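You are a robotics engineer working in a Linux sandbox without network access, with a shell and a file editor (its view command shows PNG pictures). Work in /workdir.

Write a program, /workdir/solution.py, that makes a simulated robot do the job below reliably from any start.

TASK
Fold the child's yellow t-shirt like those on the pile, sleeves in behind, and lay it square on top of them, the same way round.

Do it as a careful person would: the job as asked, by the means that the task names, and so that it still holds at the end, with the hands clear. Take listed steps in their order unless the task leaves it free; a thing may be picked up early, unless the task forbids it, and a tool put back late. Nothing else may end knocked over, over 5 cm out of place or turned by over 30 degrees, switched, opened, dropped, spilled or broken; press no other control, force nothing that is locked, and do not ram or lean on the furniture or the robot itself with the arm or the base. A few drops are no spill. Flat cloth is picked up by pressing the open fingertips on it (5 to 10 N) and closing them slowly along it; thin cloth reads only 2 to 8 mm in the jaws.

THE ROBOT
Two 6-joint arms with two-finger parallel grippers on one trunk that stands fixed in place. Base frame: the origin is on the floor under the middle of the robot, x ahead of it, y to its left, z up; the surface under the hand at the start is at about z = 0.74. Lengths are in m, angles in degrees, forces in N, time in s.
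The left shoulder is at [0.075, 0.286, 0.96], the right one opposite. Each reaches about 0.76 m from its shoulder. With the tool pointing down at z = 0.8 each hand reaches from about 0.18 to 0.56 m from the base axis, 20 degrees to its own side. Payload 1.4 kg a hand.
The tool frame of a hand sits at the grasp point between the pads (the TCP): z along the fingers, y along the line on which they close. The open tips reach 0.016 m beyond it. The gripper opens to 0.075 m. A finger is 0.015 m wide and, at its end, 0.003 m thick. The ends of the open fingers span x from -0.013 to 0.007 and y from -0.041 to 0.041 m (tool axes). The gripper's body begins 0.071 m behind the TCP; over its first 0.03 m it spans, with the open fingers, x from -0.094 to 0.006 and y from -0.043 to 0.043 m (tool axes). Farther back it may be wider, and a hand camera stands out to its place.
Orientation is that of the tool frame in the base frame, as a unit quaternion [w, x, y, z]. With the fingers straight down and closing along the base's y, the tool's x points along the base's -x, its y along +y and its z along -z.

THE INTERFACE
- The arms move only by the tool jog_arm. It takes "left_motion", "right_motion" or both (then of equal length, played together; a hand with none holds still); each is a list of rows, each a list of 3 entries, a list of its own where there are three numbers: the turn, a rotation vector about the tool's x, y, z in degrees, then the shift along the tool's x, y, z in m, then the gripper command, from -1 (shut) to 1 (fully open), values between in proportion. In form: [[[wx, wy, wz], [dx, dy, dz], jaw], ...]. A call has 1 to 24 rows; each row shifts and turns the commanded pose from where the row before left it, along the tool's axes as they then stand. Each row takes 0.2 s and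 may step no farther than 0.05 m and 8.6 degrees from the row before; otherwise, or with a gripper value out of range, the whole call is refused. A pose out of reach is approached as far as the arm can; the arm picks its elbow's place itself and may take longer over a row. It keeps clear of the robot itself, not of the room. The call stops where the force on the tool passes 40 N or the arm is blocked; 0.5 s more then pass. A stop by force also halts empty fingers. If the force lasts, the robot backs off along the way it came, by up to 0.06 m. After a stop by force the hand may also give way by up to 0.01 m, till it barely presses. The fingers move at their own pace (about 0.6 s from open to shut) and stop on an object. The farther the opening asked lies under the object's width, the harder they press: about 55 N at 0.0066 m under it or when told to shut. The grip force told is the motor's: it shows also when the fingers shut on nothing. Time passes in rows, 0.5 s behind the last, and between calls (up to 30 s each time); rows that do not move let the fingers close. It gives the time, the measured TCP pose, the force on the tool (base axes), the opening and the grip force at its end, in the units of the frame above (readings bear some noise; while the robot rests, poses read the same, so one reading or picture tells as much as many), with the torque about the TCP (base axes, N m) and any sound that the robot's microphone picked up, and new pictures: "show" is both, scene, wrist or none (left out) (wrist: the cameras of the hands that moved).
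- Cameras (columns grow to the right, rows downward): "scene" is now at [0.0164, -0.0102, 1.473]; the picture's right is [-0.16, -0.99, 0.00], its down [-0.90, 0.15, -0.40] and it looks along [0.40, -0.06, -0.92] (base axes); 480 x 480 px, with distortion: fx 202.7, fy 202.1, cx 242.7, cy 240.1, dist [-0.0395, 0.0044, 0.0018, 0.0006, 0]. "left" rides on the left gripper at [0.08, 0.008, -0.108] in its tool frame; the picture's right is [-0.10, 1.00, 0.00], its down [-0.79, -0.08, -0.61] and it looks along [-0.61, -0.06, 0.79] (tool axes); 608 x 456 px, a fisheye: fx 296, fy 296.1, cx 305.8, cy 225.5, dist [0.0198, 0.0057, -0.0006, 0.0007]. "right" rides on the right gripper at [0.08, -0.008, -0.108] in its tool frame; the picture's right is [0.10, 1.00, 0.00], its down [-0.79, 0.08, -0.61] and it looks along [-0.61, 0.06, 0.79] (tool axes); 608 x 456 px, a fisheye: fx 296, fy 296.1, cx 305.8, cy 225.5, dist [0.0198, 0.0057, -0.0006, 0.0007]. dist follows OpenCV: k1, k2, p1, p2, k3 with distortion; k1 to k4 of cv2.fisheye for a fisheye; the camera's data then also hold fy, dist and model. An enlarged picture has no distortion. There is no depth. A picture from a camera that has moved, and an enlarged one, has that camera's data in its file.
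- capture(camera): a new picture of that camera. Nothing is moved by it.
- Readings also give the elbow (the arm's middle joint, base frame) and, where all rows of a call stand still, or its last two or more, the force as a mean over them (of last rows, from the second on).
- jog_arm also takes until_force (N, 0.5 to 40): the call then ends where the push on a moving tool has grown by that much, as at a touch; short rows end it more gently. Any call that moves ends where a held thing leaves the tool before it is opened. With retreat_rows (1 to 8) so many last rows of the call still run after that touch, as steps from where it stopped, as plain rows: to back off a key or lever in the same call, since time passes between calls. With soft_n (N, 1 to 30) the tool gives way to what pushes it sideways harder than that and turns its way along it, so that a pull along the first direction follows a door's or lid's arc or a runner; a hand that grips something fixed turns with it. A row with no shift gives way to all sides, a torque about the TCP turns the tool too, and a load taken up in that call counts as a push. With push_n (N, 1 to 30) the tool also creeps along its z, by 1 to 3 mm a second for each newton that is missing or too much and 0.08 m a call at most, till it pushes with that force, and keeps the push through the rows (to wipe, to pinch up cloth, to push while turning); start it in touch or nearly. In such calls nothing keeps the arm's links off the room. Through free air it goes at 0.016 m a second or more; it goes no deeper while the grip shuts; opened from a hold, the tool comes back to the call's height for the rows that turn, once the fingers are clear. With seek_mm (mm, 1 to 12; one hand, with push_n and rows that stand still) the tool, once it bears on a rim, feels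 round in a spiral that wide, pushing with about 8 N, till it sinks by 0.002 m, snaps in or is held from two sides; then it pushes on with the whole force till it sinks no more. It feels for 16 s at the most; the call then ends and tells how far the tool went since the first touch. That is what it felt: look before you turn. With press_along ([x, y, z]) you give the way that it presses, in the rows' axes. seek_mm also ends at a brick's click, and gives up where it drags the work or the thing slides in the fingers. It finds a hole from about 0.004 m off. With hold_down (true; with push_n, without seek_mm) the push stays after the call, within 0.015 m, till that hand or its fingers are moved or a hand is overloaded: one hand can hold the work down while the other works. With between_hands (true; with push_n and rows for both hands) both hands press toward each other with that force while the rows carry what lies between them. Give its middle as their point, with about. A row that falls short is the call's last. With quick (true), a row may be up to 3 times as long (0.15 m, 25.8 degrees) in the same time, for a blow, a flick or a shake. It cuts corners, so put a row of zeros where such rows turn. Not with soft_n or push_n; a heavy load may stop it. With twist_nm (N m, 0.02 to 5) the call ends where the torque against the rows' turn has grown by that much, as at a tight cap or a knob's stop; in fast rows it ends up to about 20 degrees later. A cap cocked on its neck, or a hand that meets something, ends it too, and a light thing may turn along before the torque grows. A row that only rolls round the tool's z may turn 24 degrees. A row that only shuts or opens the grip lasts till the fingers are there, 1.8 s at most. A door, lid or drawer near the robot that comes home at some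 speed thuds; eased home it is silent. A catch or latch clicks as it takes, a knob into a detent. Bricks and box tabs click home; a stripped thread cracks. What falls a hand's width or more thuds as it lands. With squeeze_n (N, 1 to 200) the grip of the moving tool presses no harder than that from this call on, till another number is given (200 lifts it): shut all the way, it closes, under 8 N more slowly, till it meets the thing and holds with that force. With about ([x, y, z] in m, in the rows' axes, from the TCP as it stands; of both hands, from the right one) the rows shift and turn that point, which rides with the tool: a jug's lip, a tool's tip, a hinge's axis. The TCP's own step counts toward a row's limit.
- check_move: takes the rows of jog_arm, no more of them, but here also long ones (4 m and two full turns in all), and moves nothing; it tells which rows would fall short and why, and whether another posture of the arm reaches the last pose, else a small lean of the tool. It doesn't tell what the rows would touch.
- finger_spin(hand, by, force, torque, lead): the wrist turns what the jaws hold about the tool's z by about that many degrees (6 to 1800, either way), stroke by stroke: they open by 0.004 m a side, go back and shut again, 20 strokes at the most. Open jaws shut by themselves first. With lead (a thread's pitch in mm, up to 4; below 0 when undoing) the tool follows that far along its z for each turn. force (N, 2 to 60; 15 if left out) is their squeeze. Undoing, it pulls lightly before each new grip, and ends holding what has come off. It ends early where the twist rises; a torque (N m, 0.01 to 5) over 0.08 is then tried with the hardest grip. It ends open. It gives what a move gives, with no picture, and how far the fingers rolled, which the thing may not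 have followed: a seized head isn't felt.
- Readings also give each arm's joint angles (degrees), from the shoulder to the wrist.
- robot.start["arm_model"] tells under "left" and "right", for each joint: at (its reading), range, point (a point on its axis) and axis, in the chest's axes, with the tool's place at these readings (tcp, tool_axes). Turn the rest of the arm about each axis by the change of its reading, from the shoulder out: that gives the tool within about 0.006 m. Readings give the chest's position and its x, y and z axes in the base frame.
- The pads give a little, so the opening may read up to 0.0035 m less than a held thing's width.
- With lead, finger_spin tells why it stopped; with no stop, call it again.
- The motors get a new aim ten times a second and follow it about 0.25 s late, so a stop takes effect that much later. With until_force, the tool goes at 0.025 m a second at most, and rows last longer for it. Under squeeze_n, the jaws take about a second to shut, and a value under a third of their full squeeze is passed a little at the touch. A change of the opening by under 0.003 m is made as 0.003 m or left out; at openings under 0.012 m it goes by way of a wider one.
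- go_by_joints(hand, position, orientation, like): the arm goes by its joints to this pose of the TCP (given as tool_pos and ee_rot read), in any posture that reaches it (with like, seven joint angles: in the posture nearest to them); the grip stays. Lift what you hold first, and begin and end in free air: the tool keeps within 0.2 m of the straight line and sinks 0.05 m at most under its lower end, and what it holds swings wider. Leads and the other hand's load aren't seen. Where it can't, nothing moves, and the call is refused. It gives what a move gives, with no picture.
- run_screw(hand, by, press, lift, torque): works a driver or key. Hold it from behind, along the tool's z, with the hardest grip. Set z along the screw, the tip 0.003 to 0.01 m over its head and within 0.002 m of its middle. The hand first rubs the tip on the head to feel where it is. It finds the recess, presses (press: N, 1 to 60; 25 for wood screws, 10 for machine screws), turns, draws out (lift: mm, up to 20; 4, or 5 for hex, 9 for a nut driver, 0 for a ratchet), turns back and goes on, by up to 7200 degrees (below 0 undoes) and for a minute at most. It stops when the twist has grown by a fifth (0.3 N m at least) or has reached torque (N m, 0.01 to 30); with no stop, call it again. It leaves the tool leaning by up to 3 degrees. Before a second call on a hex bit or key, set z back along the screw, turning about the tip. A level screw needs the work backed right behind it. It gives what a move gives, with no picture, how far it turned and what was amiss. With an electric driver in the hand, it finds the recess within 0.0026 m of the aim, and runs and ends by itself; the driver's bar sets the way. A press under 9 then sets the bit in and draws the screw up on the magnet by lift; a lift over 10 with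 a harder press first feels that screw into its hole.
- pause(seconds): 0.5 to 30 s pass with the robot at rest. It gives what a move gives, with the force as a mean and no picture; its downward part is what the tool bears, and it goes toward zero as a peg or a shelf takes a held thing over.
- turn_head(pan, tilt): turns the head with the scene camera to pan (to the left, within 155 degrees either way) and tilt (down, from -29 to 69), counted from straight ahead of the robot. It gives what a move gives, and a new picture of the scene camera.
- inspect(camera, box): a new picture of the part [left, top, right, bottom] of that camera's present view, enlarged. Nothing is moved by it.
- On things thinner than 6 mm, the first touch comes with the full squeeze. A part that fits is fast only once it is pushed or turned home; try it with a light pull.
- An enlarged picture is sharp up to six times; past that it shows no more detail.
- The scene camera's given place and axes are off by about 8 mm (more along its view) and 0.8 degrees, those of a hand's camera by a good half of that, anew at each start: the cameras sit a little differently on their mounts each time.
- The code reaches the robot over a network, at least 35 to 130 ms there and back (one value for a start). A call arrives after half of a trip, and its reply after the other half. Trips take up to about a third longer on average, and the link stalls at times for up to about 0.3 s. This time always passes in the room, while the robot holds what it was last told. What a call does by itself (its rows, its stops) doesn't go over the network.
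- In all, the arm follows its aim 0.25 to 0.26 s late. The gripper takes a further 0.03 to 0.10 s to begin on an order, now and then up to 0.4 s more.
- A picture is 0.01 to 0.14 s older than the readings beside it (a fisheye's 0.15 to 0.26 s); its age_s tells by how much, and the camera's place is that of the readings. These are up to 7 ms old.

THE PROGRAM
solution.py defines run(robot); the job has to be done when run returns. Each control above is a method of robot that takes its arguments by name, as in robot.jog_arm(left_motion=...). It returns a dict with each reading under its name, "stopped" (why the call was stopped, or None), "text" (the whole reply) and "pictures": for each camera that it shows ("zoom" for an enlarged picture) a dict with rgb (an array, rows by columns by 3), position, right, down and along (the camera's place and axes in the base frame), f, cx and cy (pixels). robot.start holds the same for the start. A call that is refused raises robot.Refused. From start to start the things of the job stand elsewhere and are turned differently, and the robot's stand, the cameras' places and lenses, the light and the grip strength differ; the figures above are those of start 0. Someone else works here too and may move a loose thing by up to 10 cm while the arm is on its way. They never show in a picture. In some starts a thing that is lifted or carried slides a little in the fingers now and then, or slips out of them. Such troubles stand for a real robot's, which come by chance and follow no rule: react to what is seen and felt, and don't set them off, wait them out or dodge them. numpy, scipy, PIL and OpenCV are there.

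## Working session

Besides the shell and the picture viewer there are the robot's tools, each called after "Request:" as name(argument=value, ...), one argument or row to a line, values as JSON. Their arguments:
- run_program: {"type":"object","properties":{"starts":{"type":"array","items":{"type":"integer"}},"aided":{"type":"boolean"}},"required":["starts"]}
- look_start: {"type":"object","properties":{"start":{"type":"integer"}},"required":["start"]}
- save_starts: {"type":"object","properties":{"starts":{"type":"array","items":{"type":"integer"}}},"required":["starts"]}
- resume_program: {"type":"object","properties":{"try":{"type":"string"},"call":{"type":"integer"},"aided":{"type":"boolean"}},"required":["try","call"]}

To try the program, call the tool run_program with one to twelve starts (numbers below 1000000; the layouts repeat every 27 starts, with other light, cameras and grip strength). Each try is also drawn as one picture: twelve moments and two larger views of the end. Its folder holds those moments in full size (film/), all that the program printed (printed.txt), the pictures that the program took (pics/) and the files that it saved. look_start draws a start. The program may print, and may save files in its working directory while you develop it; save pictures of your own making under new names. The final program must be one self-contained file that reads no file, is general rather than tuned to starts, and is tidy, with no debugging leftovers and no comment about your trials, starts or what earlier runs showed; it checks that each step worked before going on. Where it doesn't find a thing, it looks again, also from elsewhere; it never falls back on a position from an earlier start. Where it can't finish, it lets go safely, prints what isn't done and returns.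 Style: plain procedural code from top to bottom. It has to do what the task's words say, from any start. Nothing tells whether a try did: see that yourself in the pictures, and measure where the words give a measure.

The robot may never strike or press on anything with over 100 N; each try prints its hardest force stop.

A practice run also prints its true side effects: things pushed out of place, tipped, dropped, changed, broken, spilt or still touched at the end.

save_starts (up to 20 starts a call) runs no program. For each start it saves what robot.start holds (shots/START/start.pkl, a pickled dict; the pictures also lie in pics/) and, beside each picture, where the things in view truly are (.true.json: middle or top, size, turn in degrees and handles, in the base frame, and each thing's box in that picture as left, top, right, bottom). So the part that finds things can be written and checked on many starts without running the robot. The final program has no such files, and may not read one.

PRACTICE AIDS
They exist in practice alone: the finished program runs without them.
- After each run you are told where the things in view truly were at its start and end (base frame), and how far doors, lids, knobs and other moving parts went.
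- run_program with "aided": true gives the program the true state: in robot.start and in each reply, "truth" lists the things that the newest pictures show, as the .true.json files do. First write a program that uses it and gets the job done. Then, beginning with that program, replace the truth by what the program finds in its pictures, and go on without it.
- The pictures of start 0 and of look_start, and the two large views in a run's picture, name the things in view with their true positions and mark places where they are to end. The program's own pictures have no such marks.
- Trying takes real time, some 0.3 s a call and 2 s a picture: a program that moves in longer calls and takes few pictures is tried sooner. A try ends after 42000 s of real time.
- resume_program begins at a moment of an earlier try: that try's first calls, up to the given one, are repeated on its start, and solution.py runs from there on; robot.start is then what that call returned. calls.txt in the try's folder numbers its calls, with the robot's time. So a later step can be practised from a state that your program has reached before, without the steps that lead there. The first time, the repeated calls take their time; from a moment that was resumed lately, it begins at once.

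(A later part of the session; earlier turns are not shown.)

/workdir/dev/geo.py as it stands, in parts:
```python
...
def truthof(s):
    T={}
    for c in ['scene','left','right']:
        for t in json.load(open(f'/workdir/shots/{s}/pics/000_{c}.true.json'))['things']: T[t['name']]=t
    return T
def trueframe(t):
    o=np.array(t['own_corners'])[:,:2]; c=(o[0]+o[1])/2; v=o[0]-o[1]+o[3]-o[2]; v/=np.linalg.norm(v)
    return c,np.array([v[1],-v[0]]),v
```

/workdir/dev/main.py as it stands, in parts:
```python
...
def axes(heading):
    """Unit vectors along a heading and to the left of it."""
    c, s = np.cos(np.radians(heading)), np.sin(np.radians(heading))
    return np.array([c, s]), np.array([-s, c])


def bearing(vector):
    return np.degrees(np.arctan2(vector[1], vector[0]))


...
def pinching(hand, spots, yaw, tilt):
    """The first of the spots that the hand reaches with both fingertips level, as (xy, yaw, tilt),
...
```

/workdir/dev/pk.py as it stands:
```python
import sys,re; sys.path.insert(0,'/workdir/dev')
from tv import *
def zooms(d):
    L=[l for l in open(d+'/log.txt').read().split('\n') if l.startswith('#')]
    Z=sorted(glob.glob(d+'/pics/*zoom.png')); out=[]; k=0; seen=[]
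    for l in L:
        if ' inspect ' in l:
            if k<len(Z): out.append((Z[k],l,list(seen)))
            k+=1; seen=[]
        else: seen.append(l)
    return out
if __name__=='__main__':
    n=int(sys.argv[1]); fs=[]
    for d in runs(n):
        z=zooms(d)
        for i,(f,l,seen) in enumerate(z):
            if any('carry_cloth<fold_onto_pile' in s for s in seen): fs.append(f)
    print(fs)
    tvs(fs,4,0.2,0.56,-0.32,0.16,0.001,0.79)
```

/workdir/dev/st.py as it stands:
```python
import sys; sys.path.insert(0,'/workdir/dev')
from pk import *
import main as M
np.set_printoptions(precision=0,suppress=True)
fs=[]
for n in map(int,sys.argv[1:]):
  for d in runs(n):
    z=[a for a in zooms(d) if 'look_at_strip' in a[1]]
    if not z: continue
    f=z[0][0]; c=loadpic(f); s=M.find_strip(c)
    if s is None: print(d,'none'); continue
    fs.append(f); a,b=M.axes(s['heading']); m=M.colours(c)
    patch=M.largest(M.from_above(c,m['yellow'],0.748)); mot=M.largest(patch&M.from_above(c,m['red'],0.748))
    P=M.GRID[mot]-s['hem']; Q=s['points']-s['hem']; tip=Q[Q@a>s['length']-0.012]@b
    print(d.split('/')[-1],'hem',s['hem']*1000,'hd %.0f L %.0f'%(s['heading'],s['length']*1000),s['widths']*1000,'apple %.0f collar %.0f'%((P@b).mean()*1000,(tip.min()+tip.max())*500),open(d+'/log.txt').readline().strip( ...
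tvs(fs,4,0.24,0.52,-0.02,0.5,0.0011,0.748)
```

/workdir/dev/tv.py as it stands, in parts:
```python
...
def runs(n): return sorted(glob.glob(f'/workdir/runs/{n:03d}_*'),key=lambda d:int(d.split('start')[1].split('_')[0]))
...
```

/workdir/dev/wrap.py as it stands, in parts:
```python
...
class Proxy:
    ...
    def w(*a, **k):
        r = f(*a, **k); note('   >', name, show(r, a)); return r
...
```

```bash
cd /workdir; python3 dev/st.py 042 | cut -c1-220; cat dev/fl.py | head -40
```

```text
042_start406 hem [380.  -5.] hd 87 L 429 [171. 186. 179. 175. 170. 171. 171. 164. 161.] apple -5 collar -0 406 {'skew': 0.015}
042_start408 hem [382.  26.] hd 88 L 422 [160. 158. 155. 154. 156. 157. 160. 154. 150.] apple -9 collar -6 408 {'skew': -0.015}
042_start410 hem [388.   9.] hd 87 L 428 [159. 157. 157. 158. 157. 159. 160. 157. 159.] apple -15 collar -10 410 {'skew': 0}
042_start412 hem [397.  16.] hd 88 L 445 [167. 167. 167. 164. 160. 162. 164. 156. 158.] apple -9 collar -2 412 {'skew': 0.015}
042_start416 hem [381.   8.] hd 88 L 420 [161. 160. 158. 160. 160. 159. 163. 161. 158.] apple -7 collar -11 416 {'skew': -0.015}
042_start417 hem [396.   1.] hd 88 L 445 [166. 158. 158. 158. 160. 163. 167. 150. 146.] apple -9 collar -7 417 {'skew': 0.015}
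042_start419 hem [387.   3.] hd 87 L 422 [173. 184. 170. 166. 164. 163. 160. 157. 152.] apple -5 collar -4 419 {'skew': -0.015}
042_start421 hem [392.  18.] hd 90 L 418 [160. 162. 162. 164. 162. 162. 162. 172. 152.] apple -9 collar -17 421 {'skew': 0}
042_start423 hem [393.  -4.] hd 86 L 429 [152. 157. 157. 159. 161. 163. 169. 154. 132.] apple -4 collar -38 423 {'skew': 0.015}
042_start425 hem [417. -16.] hd 91 L 435 [162. 162. 164. 166. 168. 170. 169. 174. 166.] apple -8 collar -4 425 {'skew': -0.015}
042_start428 hem [420. -43.] hd 94 L 407 [165. 183. 175. 174. 173. 171. 166. 166. 168.] apple 6 collar 2 428 {'skew': 0}
042_start431 hem [391.   8.] hd 88 L 436 [167. 167. 166. 165. 164. 162. 168. 164. 160.] apple -7 collar -4 431 {'skew': 0}
import sys,re,io,contextlib; sys.path.insert(0,'/workdir/dev')
from ov import *
R=[]
for n in map(int,sys.argv[1:]):
    for d in runs(n):
        try:
            z=zooms(d); k=[i for i,(f,l,seen) in enumerate(z) if any('carry_cloth<fold_onto_pile' in s for s in seen)]
            if not k: continue
            k=k[0]; before=[a for a in z[:k] if 'look_at_pile' in a[1]][-1]; pile=M.find_pile(loadpic(before[0])); strip=M.find_strip(loadpic(z[k-1][0]))
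            im,U,V=view(loadpic(z[k][0]),pile['place'],0.795)
            y=M.largest(M.colours({'rgb':im})['yellow'],hull=True); u,v=U[y],V[y]; u0=u.min()
            W=lambda a,b:np.ptp(np.percentile(v[(u>u0+a)&(u<u0+b)],[0.3,99.7]))*1000
            L=open(d+'/log.txt').read().split('\n'); i=[i for i,l in enumerate(L) if 'carry_cloth<fold_onto' in l][0]
            w=[float(L[i+j].split('w=')[1]) for j in (1,2)]; p=[np.array([float(x) for x in re.findall(r'-?\d+\.?\d*',L[i+j])[:3]]) for j in (1,2)]
            R.append([n,int(d.split('start')[1]),*w,np.linalg.norm((p[0]-p[1])[:2])*1000,strip['widths'][4]*1000,W(0.03,0.05),W(0.14,0.2)])
        except Exception as e: pass
R=np.array(R); np.set_printoptions(precision=1,suppress=True)
for n in np.unique(R[:,0]): print(int(n),len(R[R[:,0]==n]),'wl wr sep mid fold sh',R[R[:,0]==n][:,2:].mean(0),'sd sh',R[R[:,0]==n][:,-1].std().round(1))
X=np.c_[np.ones(len(R)),R[:,2]-5,R[:,3]-5,R[:,4]-130,R[:,5]-165]
for name,y in (('fold',R[:,6]),('sh',R[:,7]),('flare',R[:,7]-R[:,6])):
    b=np.linalg.lstsq(X,y,rcond=None)[0]; s=np.std(y-X@b); print(name,np.round(b,2).tolist(),'+-',np.round(s*np.sqrt(np.diag(np.linalg.inv(X.T@X))),2).tolist(),'sd',s.round(1))
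```

View /tmp/a.png

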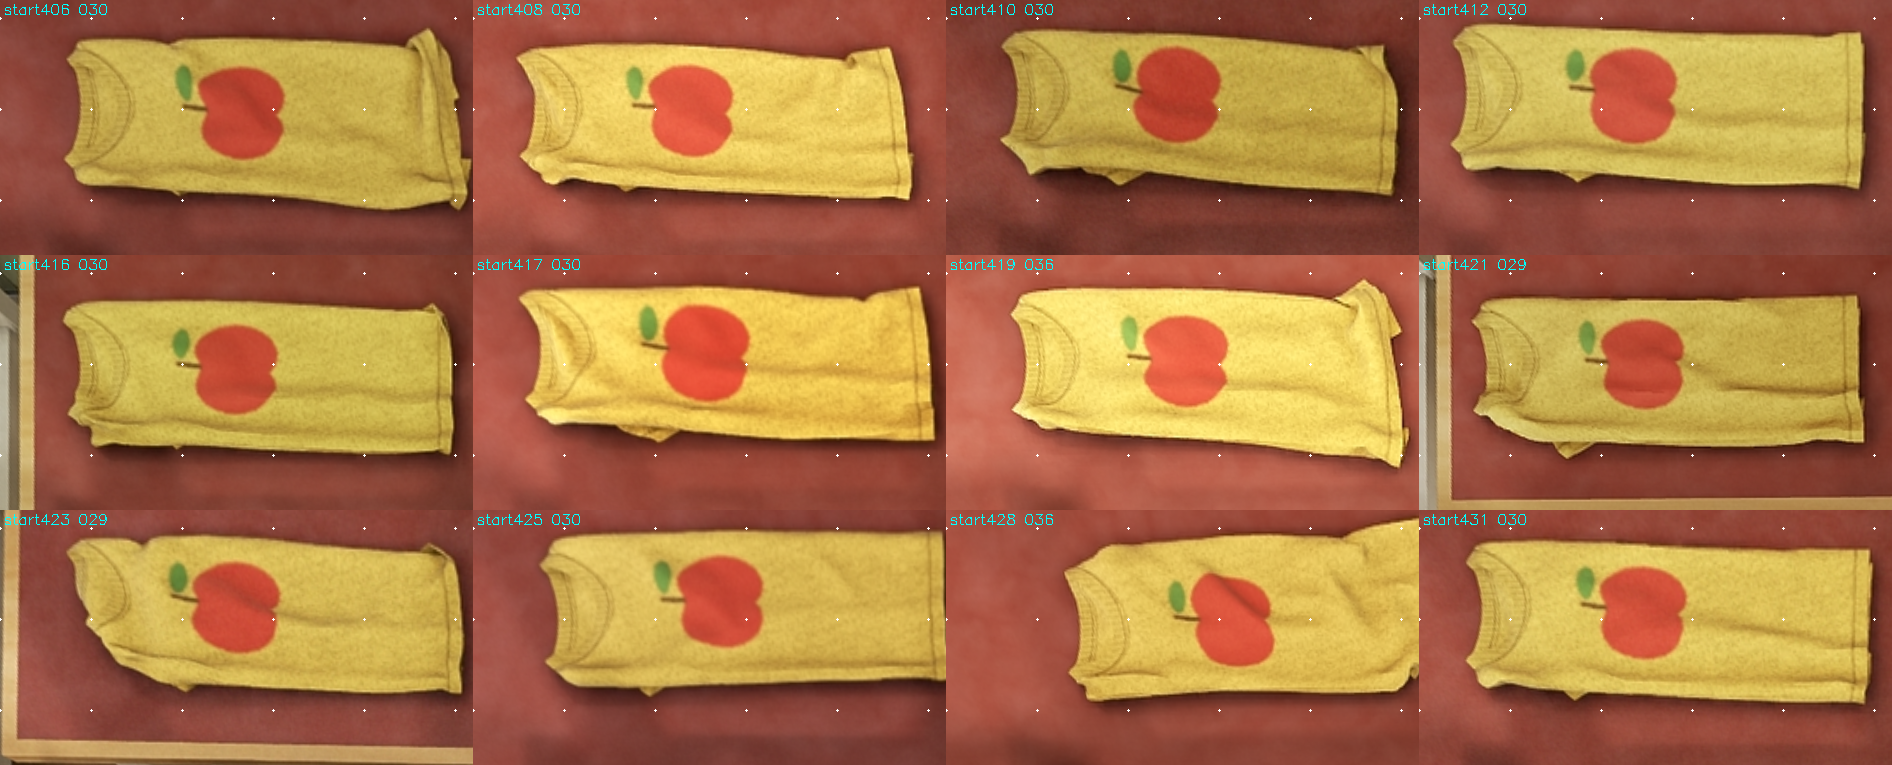

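```bash
cd /workdir; cat > dev/g1.py <<'E'
import sys,re; sys.path.insert(0,'/workdir/dev')
from ov import *
for n in map(int,sys.argv[1:]):
  for d in runs(n):
    L=open(d+'/log.txt').read().split('\n')
    sh=eval([l for l in L if '> find_shirt' in l and 'None' not in l][0].split('find_shirt')[1]); hem=np.array(sh['hem']); hd=sh['heading']; a,b=M.axes(hd)
    i=[i for i,l in enumerate(L) if '> hand_error' in l][0]; e=[float(x) for x in re.findall(r'-?\d+\.\d*',L[i])]
    near=[hem+(0.035+0.005*k)*a+0.086*b-np.array(e[:2])/1000 for k in range(4)]
    try: xy,yaw,tilt=M.pinching('right',near,hd,0)
    except Exception: continue
    j=[j for j,l in enumerate(L) if 'pinch<take<take_fold' in l]; ws=[L[k+1] for k in j if L[k+1].startswith('     r')]
    st=[l for l in L if '> find_strip' in l and 'None' not in l]; w=np.array(eval(st[0].split('find_strip')[1])['widths'])*1000 if st else np.zeros(9)
    p=lambda l:np.array([float(x) for x in re.findall(r'-?\d+\.?\d*',l)[:3]])
    mv=(p(ws[-1])-p(ws[-2]))[:2]@np.array([a,b]).T*1000
    print(d[5:8],d[-3:],f"xy {xy.round(2)} hd {hd:+.0f} swing {yaw-hd:+.0f} tilt {tilt} u {(xy+np.array(e[:2])/1000-hem)@a*1000:.0f} err {e[:6]} n {len(ws)} w {ws[-1].split('w=')[1]} slide {mv.round()} hemW {w[:2].max():.0f}")
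E
python3 dev/g1.py 39 40 42 | sort -k2,2 -s | cut -c1-170
```

```text
dir 406 xy [0.25 0.14] hd -2 swing +0 tilt -9 u 35 err [-0.0, -13.0, 1.0, -1.1, 2.1, -2.5] n 2 w 3.2 slide [-3.  5.] hemW 180
dir 406 xy [0.25 0.14] hd -2 swing +0 tilt -9 u 35 err [-0.0, -14.0, 1.0, -1.0, 2.1, -2.5] n 2 w 5.3 slide [-3.  7.] hemW 184
dir 406 xy [0.25 0.14] hd -2 swing +0 tilt -9 u 35 err [-0.0, -13.0, 0.0, -1.2, 2.2, -2.5] n 2 w 5.3 slide [-4.  4.] hemW 186
dir 408 xy [0.29 0.08] hd +1 swing +0 tilt -1 u 35 err [-12.0, -10.0, 3.0, 1.1, -0.5, -0.6] n 2 w 2.8 slide [0. 6.] hemW 164
dir 408 xy [0.29 0.08] hd +1 swing +0 tilt -1 u 35 err [-11.0, -6.0, 0.0, 0.0, -0.2, -0.7] n 2 w 3.2 slide [1. 4.] hemW 179
dir 408 xy [0.29 0.08] hd +1 swing +0 tilt -1 u 35 err [-12.0, -10.0, 3.0, 1.2, -0.5, -0.8] n 2 w 4.2 slide [0. 4.] hemW 160
dir 410 xy [0.24 0.06] hd +4 swing +0 tilt -9 u 35 err [7.0, 2.0, -10.0, 0.7, -1.6, -0.6] n 2 w 4.6 slide [0. 2.] hemW 160
dir 410 xy [0.24 0.06] hd +4 swing +0 tilt -9 u 35 err [8.0, 1.0, -10.0, 0.8, -1.6, -0.6] n 2 w 4.6 slide [-2.  3.] hemW 179
dir 410 xy [0.24 0.06] hd +4 swing +0 tilt -9 u 35 err [8.0, 0.0, -10.0, 0.9, -1.7, -0.5] n 2 w 4.4 slide [-1.  3.] hemW 159
dir 412 xy [0.27 0.06] hd -1 swing +0 tilt -9 u 35 err [12.0, -13.0, 5.0, -1.0, 1.1, -0.0] n 2 w 3.2 slide [-2.  4.] hemW 182
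dir 412 xy [0.27 0.06] hd -1 swing +0 tilt -9 u 35 err [12.0, -11.0, 4.0, -1.3, 1.2, -0.1] n 2 w 3.8 slide [-4.  3.] hemW 167
dir 412 xy [0.27 0.06] hd -1 swing +0 tilt -7 u 35 err [10.0, -13.0, 5.0, -1.0, 1.0, 0.3] n 2 w 3.5 slide [-3.  6.] hemW 167
dir 416 xy [ 0.25 -0.04] hd +1 swing +0 tilt -9 u 35 err [-23.0, 5.0, 14.0, 2.0, 0.0, 0.2] n 2 w 3.2 slide [-1.  0.] hemW 160
dir 416 xy [ 0.25 -0.04] hd +1 swing +0 tilt -9 u 35 err [-23.0, 5.0, 14.0, 2.0, 0.2, 0.1] n 2 w 2.9 slide [-2.  2.] hemW 172
dir 416 xy [ 0.25 -0.04] hd +1 swing +0 tilt -9 u 35 err [-23.0, 6.0, 13.0, 1.9, 0.1, 0.1] n 2 w 2.9 slide [-1.  1.] hemW 161
dir 417 xy [0.23 0.06] hd -5 swing +0 tilt -9 u 35 err [7.0, -26.0, -1.0, -2.5, -0.3, 0.9] n 2 w 3.4 slide [-3.  7.] hemW 168
dir 417 xy [0.23 0.06] hd -5 swing +0 tilt -9 u 35 err [7.0, -26.0, -1.0, -2.4, -0.4, 0.9] n 2 w 3.4 slide [-3.  5.] hemW 187
dir 417 xy [0.23 0.06] hd -5 swing +0 tilt -9 u 35 err [7.0, -26.0, -1.0, -2.4, -0.3, 1.1] n 2 w 3.4 slide [-4.  5.] hemW 166
dir 419 xy [0.24 0.17] hd -2 swing -15 tilt -9 u 35 err [8.0, -10.0, -1.0, 1.4, -1.9, -2.0] n 2 w 3.2 slide [-0.  7.] hemW 165
dir 419 xy [0.24 0.17] hd -1 swing -10 tilt -9 u 35 err [8.0, -9.0, 1.0, 1.1, -1.4, -2.0] n 2 w 3.2 slide [1. 9.] hemW 199
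dir 419 xy [0.24 0.17] hd -2 swing -15 tilt -9 u 35 err [7.0, -9.0, -0.0, 1.2, -1.9, -2.0] n 5 w 3.5 slide [-3.  4.] hemW 184
dir 421 xy [ 0.3 -0. ] hd +0 swing +0 tilt -1 u 35 err [-9.0, -14.0, 3.0, 0.4, 0.2, 1.5] n 2 w 6.1 slide [1. 4.] hemW 176
dir 421 xy [ 0.29 -0.01] hd +0 swing +0 tilt -1 u 35 err [-7.0, -7.0, -1.0, -1.4, 0.8, 1.3] n 2 w 3.4 slide [0. 3.] hemW 192
dir 421 xy [ 0.3 -0. ] hd +0 swing +0 tilt -1 u 35 err [-9.0, -14.0, 3.0, 0.4, 0.2, 1.6] n 2 w 6.1 slide [1. 5.] hemW 162
dir 423 xy [ 0.32 -0.01] hd -3 swing +0 tilt -1 u 35 err [2.0, -7.0, 5.0, 0.2, 2.7, -0.0] n 2 w 5.9 slide [-2. -0.] hemW 168
dir 423 xy [ 0.32 -0.01] hd -3 swing +0 tilt -1 u 35 err [3.0, -8.0, 6.0, 0.5, 2.7, 0.3] n 2 w 3.3 slide [-2. -1.] hemW 173
dir 423 xy [ 0.32 -0.01] hd -3 swing +0 tilt -1 u 35 err [3.0, -8.0, 6.0, 0.5, 2.6, 0.3] n 2 w 2.9 slide [-0.  1.] hemW 157
dir 425 xy [0.24 0.04] hd -1 swing +0 tilt -9 u 35 err [19.0, -27.0, 4.0, -2.5, 3.0, 1.6] n 2 w 4.0 slide [-3.  5.] hemW 162
dir 425 xy [0.24 0.04] hd -1 swing +0 tilt -9 u 35 err [19.0, -27.0, 4.0, -2.5, 3.0, 1.6] n 2 w 4.0 slide [-3.  4.] hemW 162
dir 425 xy [0.24 0.03] hd -1 swing +0 tilt -9 u 35 err [18.0, -26.0, 4.0, -2.7, 3.1, 1.6] n 2 w 4.4 slide [-5.  3.] hemW 162
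dir 428 xy [0.28 0.22] hd -1 swing +50 tilt 21 u 35 err [24.0, -38.0, -8.0, -5.7, 4.1, 0.1] n 5 w 3.2 slide [2. 4.] hemW 184
dir 428 xy [0.28 0.22] hd -1 swing +50 tilt 21 u 35 err [26.0, -38.0, -9.0, -5.7, 4.0, 0.1] n 5 w 3.2 slide [2. 4.] hemW 185
dir 428 xy [0.28 0.22] hd -1 swing +50 tilt 21 u 35 err [24.0, -39.0, -8.0, -5.6, 4.1, 0.2] n 5 w 3.7 slide [-0.  5.] hemW 183
dir 431 xy [0.21 0.02] hd +0 swing +0 tilt -9 u 35 err [9.0, -11.0, 0.0, 0.9, -1.6, 3.3] n 2 w 2.7 slide [0. 4.] hemW 160
dir 431 xy [0.21 0.01] hd +0 swing +0 tilt -9 u 35 err [3.0, -9.0, -1.0, 0.4, -1.6, 3.8] n 2 w 3.0 slide [-2.  2.] hemW 168
dir 431 xy [0.21 0.02] hd +0 swing +0 tilt -9 u 35 err [9.0, -11.0, 0.0, 1.0, -1.6, 3.3] n 2 w 3.5 slide [-2.  5.] hemW 167
```

```bash
cd /workdir; ls runs/042_start406/film; sed -n 1,75p runs/042_start406/log.txt | cut -c1-140 | grep -v "^   >" | sed -n 8,75p
```

```text
00_0s.png
01_23s.png
02_35s.png
03_55s.png
04_69s.png
05_88s.png
06_101s.png
07_120s.png
08_137s.png
09_165s.png
10_187s.png
11_220s.png
     r p=[0.275 0.091 0.874] e=[17.  1. 11.] rot=[ 1. -1.  1.] F=[-2.3, -3.7, -1.0] w=49.9
#5 jog_arm reach_over<take<take_fold_line t=12.3 real=41
     r p=[0.272 0.129 0.85 ] e=[ 2.  0. -0.] rot=[ 0. -0. -0.] F=[-2.7, -2.7, -1.4] w=49.9
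#6 pause reach_over<take<take_fold_line t=13.4 real=43
     l p=[0.147 0.6   0.999] F=[-1.2, -1.8, -0.7] q=[-73.1, 18.8, 0.0, 78.1, 82.9, 90.4, -3.5] rot=[-0.001, -0.57, 0.822, 0.004]
     r p=[0.271 0.129 0.85 ] F=[-1.9, -2.5, 0.1] q=[56.7, 64.5, 0.0, 37.3, 81.6, 82.3, 59.2] rot=[-0.072, 0.024, 0.997, 0.01]
#7 capture hand_error<hand_error<take t=None real=46
#8 jog_arm pinch<take<take_fold_line t=15.3 real=51
     r p=[0.251 0.14  0.773] e=[-2. -0.  2.] rot=[-1.  0. -0.] F=[-1.2, -2.5, 1.0] w=49.9
#9 jog_arm pinch<take<take_fold_line t=22.9 real=327
     r p=[0.247 0.144 0.76 ] e=[ -4.   4. -13.] rot=[ 2.  2. -0.] F=[3.2, 1.4, 9.4] w=5.3
#10 jog_arm take_fold_line<fold_sleeves t=24.3 real=379
     r p=[0.259 0.117 0.785] e=[ -2. -11. -15.] rot=[-4.  0. -1.] F=[1.7, 1.7, -1.3] w=3.2
#11 jog_arm reach_over<take<take_fold_line t=28.3 real=504
     l p=[0.596 0.12  0.84 ] e=[-2.  3.  7.] rot=[ 0.  2. -1.] F=[0.5, -0.4, 1.0] w=49.9
#12 pause reach_over<take<take_fold_line t=29.4 real=531
     l p=[0.603 0.119 0.843] F=[-0.7, 1.7, 0.7] q=[20.0, 54.0, 0.0, 60.4, 33.6, 99.3, 14.9] rot=[0.286, 0.02, 0.958, -0.008]
     r p=[0.263 0.125 0.788] F=[0.9, 0.6, -1.6] q=[54.8, 41.2, 0.0, 100.7, 14.2, 75.4, 60.9] rot=[0.004, 0.026, 0.97, 0.24]
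#13 capture hand_error<hand_error<take t=None real=535
#14 jog_arm pinch<take<take_fold_line t=31.6 real=592
     l p=[0.572 0.122 0.764] e=[-1.  0. -2.] rot=[-0.  0. -0.] F=[-1.5, 0.6, 1.1] w=49.9
#15 jog_arm pinch<take<take_fold_line t=35.0 real=729
     l p=[0.585 0.119 0.757] e=[14. -3. -7.] rot=[-1. -3.  1.] F=[-3.5, 1.1, 8.2] w=3.5
#16 jog_arm carry_cloth<fold_sleeves t=39.0 real=866
     l p=[0.507 0.172 1.078] e=[ 152. -186.  -24.] rot=[  7.  -0. -30.] F=[-3.5, -1.0, -1.1] w=3.5
     r p=[ 0.278 -0.085  1.092] e=[ -8. -93. -10.] rot=[  4.   8. -28.] F=[2.0, 1.0, -2.1] w=3.2
     TEXT left hand out of reach, approached as far as the arm can: row 16 (row 16: joint 4 at its end (1 is at the shoulder); short by 0.00
#17 jog_arm carry_cloth<fold_sleeves t=41.6 real=941
     l p=[0.31  0.392 1.102] e=[-6. -6.  0.] rot=[-1. -1.  1.] F=[0.3, -3.6, 0.5] w=3.5
     r p=[0.28  0.047 1.103] e=[-5.  6.  1.] rot=[3. 1. 0.] F=[-1.4, 2.4, -2.2] w=3.2
#18 jog_arm carry_cloth<fold_sleeves t=44.6 real=1030
     l p=[0.539 0.364 0.9  ] e=[3. 3. 4.] rot=[-1. -0. -1.] F=[-4.7, -4.8, -1.7] w=3.5
     r p=[0.51  0.012 0.905] e=[-7. -9. -2.] rot=[0. 1. 1.] F=[-1.3, 3.6, 0.0] w=3.2
#19 jog_arm carry_cloth<fold_sleeves t=47.2 real=1114
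     l p=[0.338 0.379 0.767] e=[-6.  1. -3.] rot=[-1.  2.  1.] F=[1.2, -5.4, -0.5] w=3.5
     r p=[0.32  0.029 0.764] e=[ 6. -9. -6.] rot=[-0. -0.  1.] F=[1.8, 5.7, 3.7] w=3.2
#20 jog_arm set_jaws<fold_sleeves t=48.4 real=1158
     l p=[0.344 0.39  0.768] e=[ 6. 12.  1.] rot=[ 3. -1.  0.] F=[0.4, 0.1, 0.1] w=30.4
     r p=[0.315 0.019 0.765] e=[ -5. -10.   1.] rot=[-2.  1. -0.] F=[0.6, 1.0, 0.3] w=30.1
#21 jog_arm fold_sleeves t=49.6 real=1194
     l p=[0.327 0.384 0.861] e=[ 8.  4. -1.] rot=[ 2. -2.  0.] F=[-0.8, 0.3, 0.0] w=30.4
     r p=[0.293 0.042 0.858] e=[ 3.  1. -4.] rot=[-0. -1. -0.] F=[0.6, 0.0, 0.2] w=30.1
#22 jog_arm stand_aside<fold_sleeves t=54.6 real=1210
     l p=[0.15  0.601 1.003] e=[0. 1. 3.] rot=[-1.  2. -0.] F=[-0.4, -2.0, -1.0] w=30.4
     r p=[ 0.144 -0.603  1.016] e=[-6. -3. 17.] rot=[-2.  1.  1.] F=[-0.9, 1.4, -0.4] w=30.1
#23 inspect look<search<look_at_strip t=None real=1212
#24 inspect look<search t=None real=1213
#25 inspect look<slide_pile<bring_pile t=None real=1215
#26 jog_arm reach_over<push_pile<slide_pile t=63.0 real=1241
     r p=[ 0.397 -0.477  0.887] e=[-2.  1.  4.] rot=[1. 0. 1.] F=[-1.8, 1.3, -0.8] w=75.0
#27 pause reach_over<push_pile<slide_pile t=64.1 real=1244
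     l p=[0.15  0.601 1.003] F=[-0.6, 0.3, 0.2] q=[-72.3, 20.7, 0.0, 74.9, 85.6, 91.4, -2.5] rot=[-0.016, -0.572, 0.82, 0.003]
     r p=[ 0.399 -0.477  0.887] F=[-1.4, 1.6, 0.5] q=[-34.7, 34.6, 0.0, 81.7, 66.8, 86.1, 56.6] rot=[-0.032, 0.715, 0.698, 0.028]
#28 capture hand_error<hand_error<error_over_pile t=None real=1246
#29 jog_arm push_pile<slide_pile<bring_pile t=66.3 real=1252
     r p=[ 0.4   -0.552  0.78 ] e=[0. 2. 2.] rot=[ 0.  0. -1.] F=[-0.5, -0.8, -0.3] w=75.0
#30 jog_arm push_pile<slide_pile<bring_pile t=68.6 real=1259 STOP=stopped in row 9 (right hand): the force on the tool changed by as much as
     r p=[ 0.402 -0.555  0.757] e=[ 2. -0. 19.] rot=[ 0. -0. -0.] F=[2.2, -1.9, 3.8] w=75.0
#31 jog_arm push_pile<slide_pile<bring_pile t=69.8 real=1263 STOP=stopped in row 3 (right hand): the force on the tool changed by as much as
     r p=[ 0.403 -0.555  0.758] e=[ 3. -1. 20.] rot=[ 0. -0. -0.] F=[-1.9, 1.5, 0.3] w=75.0
#32 jog_arm push_pile<slide_pile<bring_pile t=71.5 real=1268
     r p=[ 0.398 -0.528  0.763] e=[-4.  2. -2.] rot=[1. 0. 1.] F=[1.9, -1.3, -0.4] w=75.0
```

View /workdir/runs/042_start406/film.png

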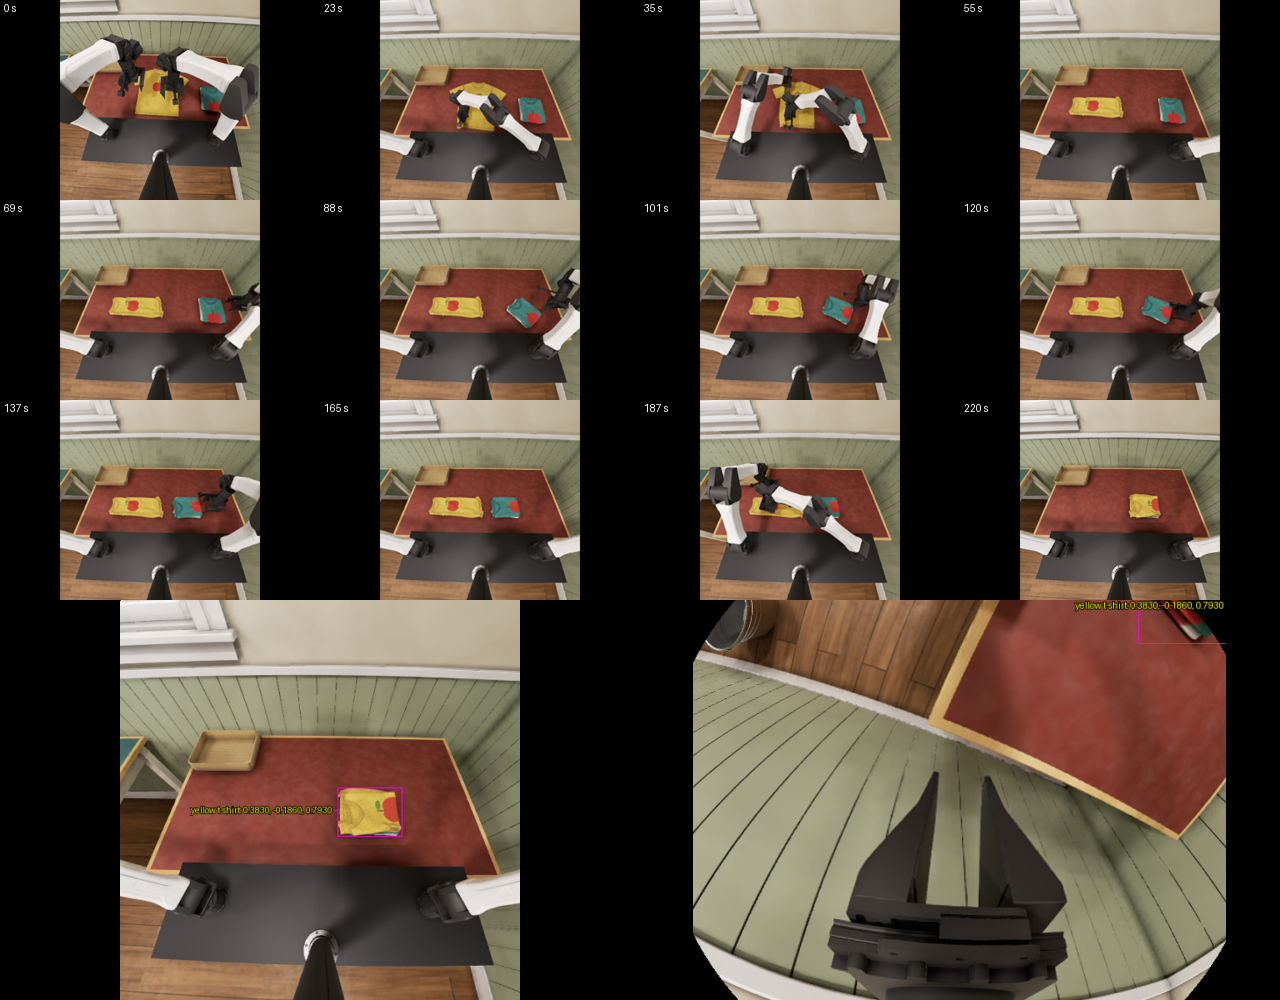

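```bash
cd /workdir; cat > dev/g2.py <<'E'
import sys,re; sys.path.insert(0,'/workdir/dev')
from ov import *
R=[]
for n in map(int,sys.argv[1:]):
  for d in runs(n):
    L=open(d+'/log.txt').read().split('\n')
    num=lambda l:[float(x) for x in re.findall(r'-?\d+\.?\d*',l)]
    j=[j for j,l in enumerate(L) if 'carry_cloth<fold_sleeves' in l][-3:]
    k=[j for j,l in enumerate(L) if 'set_jaws<fold_sleeves' in l]
    if not k: continue
    pull=[(num(L[i+2])[10]-num(L[i+1])[10])/2 for i in j]; spring=num(L[k[0]+1])[4]-num(L[k[0]+2])[4]
    st=[l for l in L if '> find_strip' in l and 'None' not in l]; S=eval(st[0].split('find_strip')[1]); w=np.array(S['widths'])*1000
    print(d.split('/')[-1][:3],d[-3:],'pull',np.round(pull,1),'spring',spring,'z r',[num(L[i+2])[2] for i in j[1:]],'Fz',num(L[j[-1]+2])[11],'hemW',w[:3].round(),'L',round(S['length']*1000))
E
python3 dev/g2.py 39 42 | sort -k2,2 -s
```

```text
039 406 pull [0.8 3.6 6.1] spring 27.0 z r [0.91, 0.765] Fz 3.9 hemW [180. 178. 170.] L 430
042 406 pull [3.  4.2 5.6] spring 22.0 z r [0.905, 0.764] Fz 3.7 hemW [171. 186. 179.] L 429
039 408 pull [1.1 3.6 6.5] spring 29.0 z r [0.911, 0.765] Fz 3.5 hemW [164. 164. 156.] L 419
042 408 pull [0.5 3.  4.6] spring 2.0 z r [0.909, 0.766] Fz 1.2 hemW [160. 158. 155.] L 422
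039 410 pull [-0.4 -0.6  1.2] spring 0.0 z r [0.912, 0.767] Fz 1.7 hemW [154. 160. 160.] L 427
042 410 pull [-0.2  0.6  1.6] spring -1.0 z r [0.911, 0.767] Fz 0.5 hemW [159. 157. 157.] L 428
039 412 pull [0.1 1.9 5.3] spring 7.0 z r [0.912, 0.768] Fz 7.3 hemW [182. 176. 164.] L 446
042 412 pull [0.  1.7 4.4] spring 8.0 z r [0.908, 0.768] Fz 7.0 hemW [167. 167. 167.] L 445
039 416 pull [1.  0.3 3. ] spring 3.0 z r [0.91, 0.766] Fz 3.0 hemW [160. 154. 154.] L 418
042 416 pull [-0.5  0.1  1.4] spring 1.0 z r [0.911, 0.767] Fz 2.2 hemW [161. 160. 158.] L 420
039 417 pull [1.9 2.5 5.8] spring 6.0 z r [0.909, 0.764] Fz 2.3 hemW [168. 166. 153.] L 441
042 417 pull [1.2 1.6 5.4] spring 5.0 z r [0.906, 0.764] Fz 1.5 hemW [166. 158. 158.] L 445
039 419 pull [-0.1  0.   3.3] spring 4.0 z r [0.913, 0.765] Fz 4.8 hemW [165. 162. 164.] L 430
042 419 pull [1.1 2.8 4.6] spring 17.0 z r [0.913, 0.766] Fz 4.5 hemW [173. 184. 170.] L 422
039 421 pull [1.5 0.6 3.8] spring 3.0 z r [0.912, 0.765] Fz 4.9 hemW [176. 170. 154.] L 409
042 421 pull [-0.1  1.4  4.2] spring 4.0 z r [0.911, 0.764] Fz 4.4 hemW [160. 162. 162.] L 418
039 423 pull [0.4 0.4 2.8] spring 7.0 z r [0.91, 0.766] Fz 1.7 hemW [166. 168. 164.] L 421
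042 423 pull [ 0.2 -0.7  2.2] spring 5.0 z r [0.909, 0.766] Fz 2.1 hemW [152. 157. 157.] L 429
039 425 pull [-0.2  0.4  2.3] spring 4.0 z r [0.91, 0.766] Fz 0.1 hemW [162. 162. 164.] L 433
042 425 pull [0.6 0.2 3.4] spring 7.0 z r [0.912, 0.763] Fz -0.1 hemW [162. 162. 164.] L 435
039 428 pull [2.9 3.4 6.1] spring 28.0 z r [0.909, 0.767] Fz 3.3 hemW [164. 184. 175.] L 425
042 428 pull [2.7 3.4 5.8] spring 26.0 z r [0.906, 0.768] Fz 3.5 hemW [165. 183. 175.] L 407
039 431 pull [-0.8 -0.   2.4] spring 2.0 z r [0.911, 0.765] Fz 1.8 hemW [160. 158. 160.] L 433
042 431 pull [0.  0.5 2.6] spring 5.0 z r [0.909, 0.766] Fz 0.8 hemW [167. 167. 166.] L 436
```

```bash
cd /workdir; cat > dev/g3.py <<'E'
import sys,os; sys.path.insert(0,'/workdir/dev')
import numpy as np, main as M
from geo import truthof,trueframe
for n in list(range(0,27))+list(range(405,432)):
    c,u,v=trueframe(truthof(n)['yellow t-shirt']); hd=M.bearing(u); a,b=M.axes(hd)
    far=[c+(0.39-0.01*i)*a+0.09*b for i in range(9)]; near=[c+(0.035+0.005*i)*a+0.086*b for i in range(4)]
    xy,yaw,t=M.pinching('left',far,hd,33); x2,y2,t2=M.pinching('right',near,hd,0)
    print(n,c.round(3),round(hd),'L u',round((xy-c)@a,3),round(yaw-hd),t,'R',round((x2-c)@a,3),round(y2-hd),t2, end='   |   ' if n%2==0 else '\n')
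E
python3 dev/g3.py
```

```text
0 [ 0.168 -0.06 ] 0 L u 0.39 0 33 R 0.035 0 -9   |   1 [0.22  0.041] -2 L u 0.39 0 33 R 0.035 0 -9
2 [ 0.268 -0.004] -3 L u 0.39 0 41 R 0.035 0 -1   |   3 [ 0.256 -0.02 ] 1 L u 0.39 0 35 R 0.035 0 -1
4 [ 0.19  -0.006] -1 L u 0.39 0 33 R 0.035 0 -9   |   5 [ 0.208 -0.029] 4 L u 0.39 0 33 R 0.035 0 -9
6 [ 0.23  -0.012] 1 L u 0.39 0 33 R 0.035 0 -9   |   7 [ 0.234 -0.048] 0 L u 0.39 0 35 R 0.035 0 -7
8 [0.22  0.026] 4 L u 0.39 0 33 R 0.035 0 -9   |   9 [0.198 0.018] 2 L u 0.39 0 33 R 0.035 0 -9
10 [0.325 0.088] 2 L u 0.39 0 43 R 0.035 0 25   |   11 [ 0.212 -0.126] 1 L u 0.39 0 41 R 0.035 0 -9
12 [ 0.188 -0.038] -5 L u 0.39 0 33 R 0.035 0 -9   |   13 [ 0.279 -0.008] -2 L u 0.39 0 43 R 0.035 0 -1
14 [0.212 0.078] -2 L u 0.39 0 33 R 0.035 -10 -9   |   15 [ 0.258 -0.132] 0 L u 0.37 -20 43 R 0.035 0 -1
16 [ 0.264 -0.104] 0 L u 0.38 -20 43 R 0.035 0 -1   |   17 [ 0.278 -0.088] -5 L u 0.35 -10 43 R 0.035 0 -1
18 [ 0.281 -0.104] -2 L u 0.35 -10 43 R 0.035 0 -1   |   19 [0.246 0.078] 1 L u 0.39 0 33 R 0.035 -20 -1
20 [ 0.204 -0.068] 0 L u 0.39 0 33 R 0.035 0 -9   |   21 [ 0.19  -0.036] 4 L u 0.39 0 33 R 0.035 0 -9
22 [ 0.215 -0.063] -3 L u 0.39 0 35 R 0.035 0 -9   |   23 [0.252 0.104] -2 L u 0.39 0 33 R 0.035 40 15
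24 [ 0.178 -0.027] 1 L u 0.39 0 33 R 0.035 0 -9   |   25 [0.218 0.042] -2 L u 0.39 0 33 R 0.035 0 -9
26 [ 0.184 -0.078] 1 L u 0.39 0 33 R 0.035 0 -9   |   405 [ 0.168 -0.06 ] 0 L u 0.39 0 33 R 0.035 0 -9
406 [0.22  0.041] -2 L u 0.39 0 33 R 0.035 0 -9   |   407 [ 0.268 -0.004] -3 L u 0.39 0 41 R 0.035 0 -1
408 [ 0.256 -0.02 ] 1 L u 0.39 0 35 R 0.035 0 -1   |   409 [ 0.19  -0.006] -1 L u 0.39 0 33 R 0.035 0 -9
410 [ 0.207 -0.029] 4 L u 0.39 0 33 R 0.035 0 -9   |   411 [ 0.23  -0.012] 1 L u 0.39 0 33 R 0.035 0 -9
412 [ 0.234 -0.048] 0 L u 0.39 0 35 R 0.035 0 -7   |   413 [0.22  0.026] 4 L u 0.39 0 33 R 0.035 0 -9
414 [0.198 0.018] 2 L u 0.39 0 33 R 0.035 0 -9   |   415 [0.325 0.088] 2 L u 0.39 0 43 R 0.035 0 25
416 [ 0.212 -0.126] 1 L u 0.39 0 41 R 0.035 0 -9   |   417 [ 0.188 -0.038] -5 L u 0.39 0 33 R 0.035 0 -9
418 [ 0.279 -0.008] -2 L u 0.39 0 43 R 0.035 0 -1   |   419 [0.212 0.078] -2 L u 0.39 0 33 R 0.035 -10 -9
420 [ 0.258 -0.132] 0 L u 0.37 -20 43 R 0.035 0 -1   |   421 [ 0.264 -0.104] 0 L u 0.38 -20 43 R 0.035 0 -1
422 [ 0.278 -0.088] -5 L u 0.35 -10 43 R 0.035 0 -1   |   423 [ 0.281 -0.104] -2 L u 0.35 -10 43 R 0.035 0 -1
424 [0.246 0.078] 1 L u 0.39 0 33 R 0.035 -20 -1   |   425 [ 0.204 -0.068] 0 L u 0.39 0 33 R 0.035 0 -9
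426 [ 0.19  -0.036] 4 L u 0.39 0 33 R 0.035 0 -9   |   427 [ 0.215 -0.063] -3 L u 0.39 0 35 R 0.035 0 -9
428 [0.252 0.104] -2 L u 0.39 0 33 R 0.035 40 15   |   429 [ 0.178 -0.027] 1 L u 0.39 0 33 R 0.035 0 -9
430 [0.218 0.042] -2 L u 0.39 0 33 R 0.035 0 -9   |   431 [ 0.184 -0.078] 1 L u 0.39 0 33 R 0.035 0 -9
```

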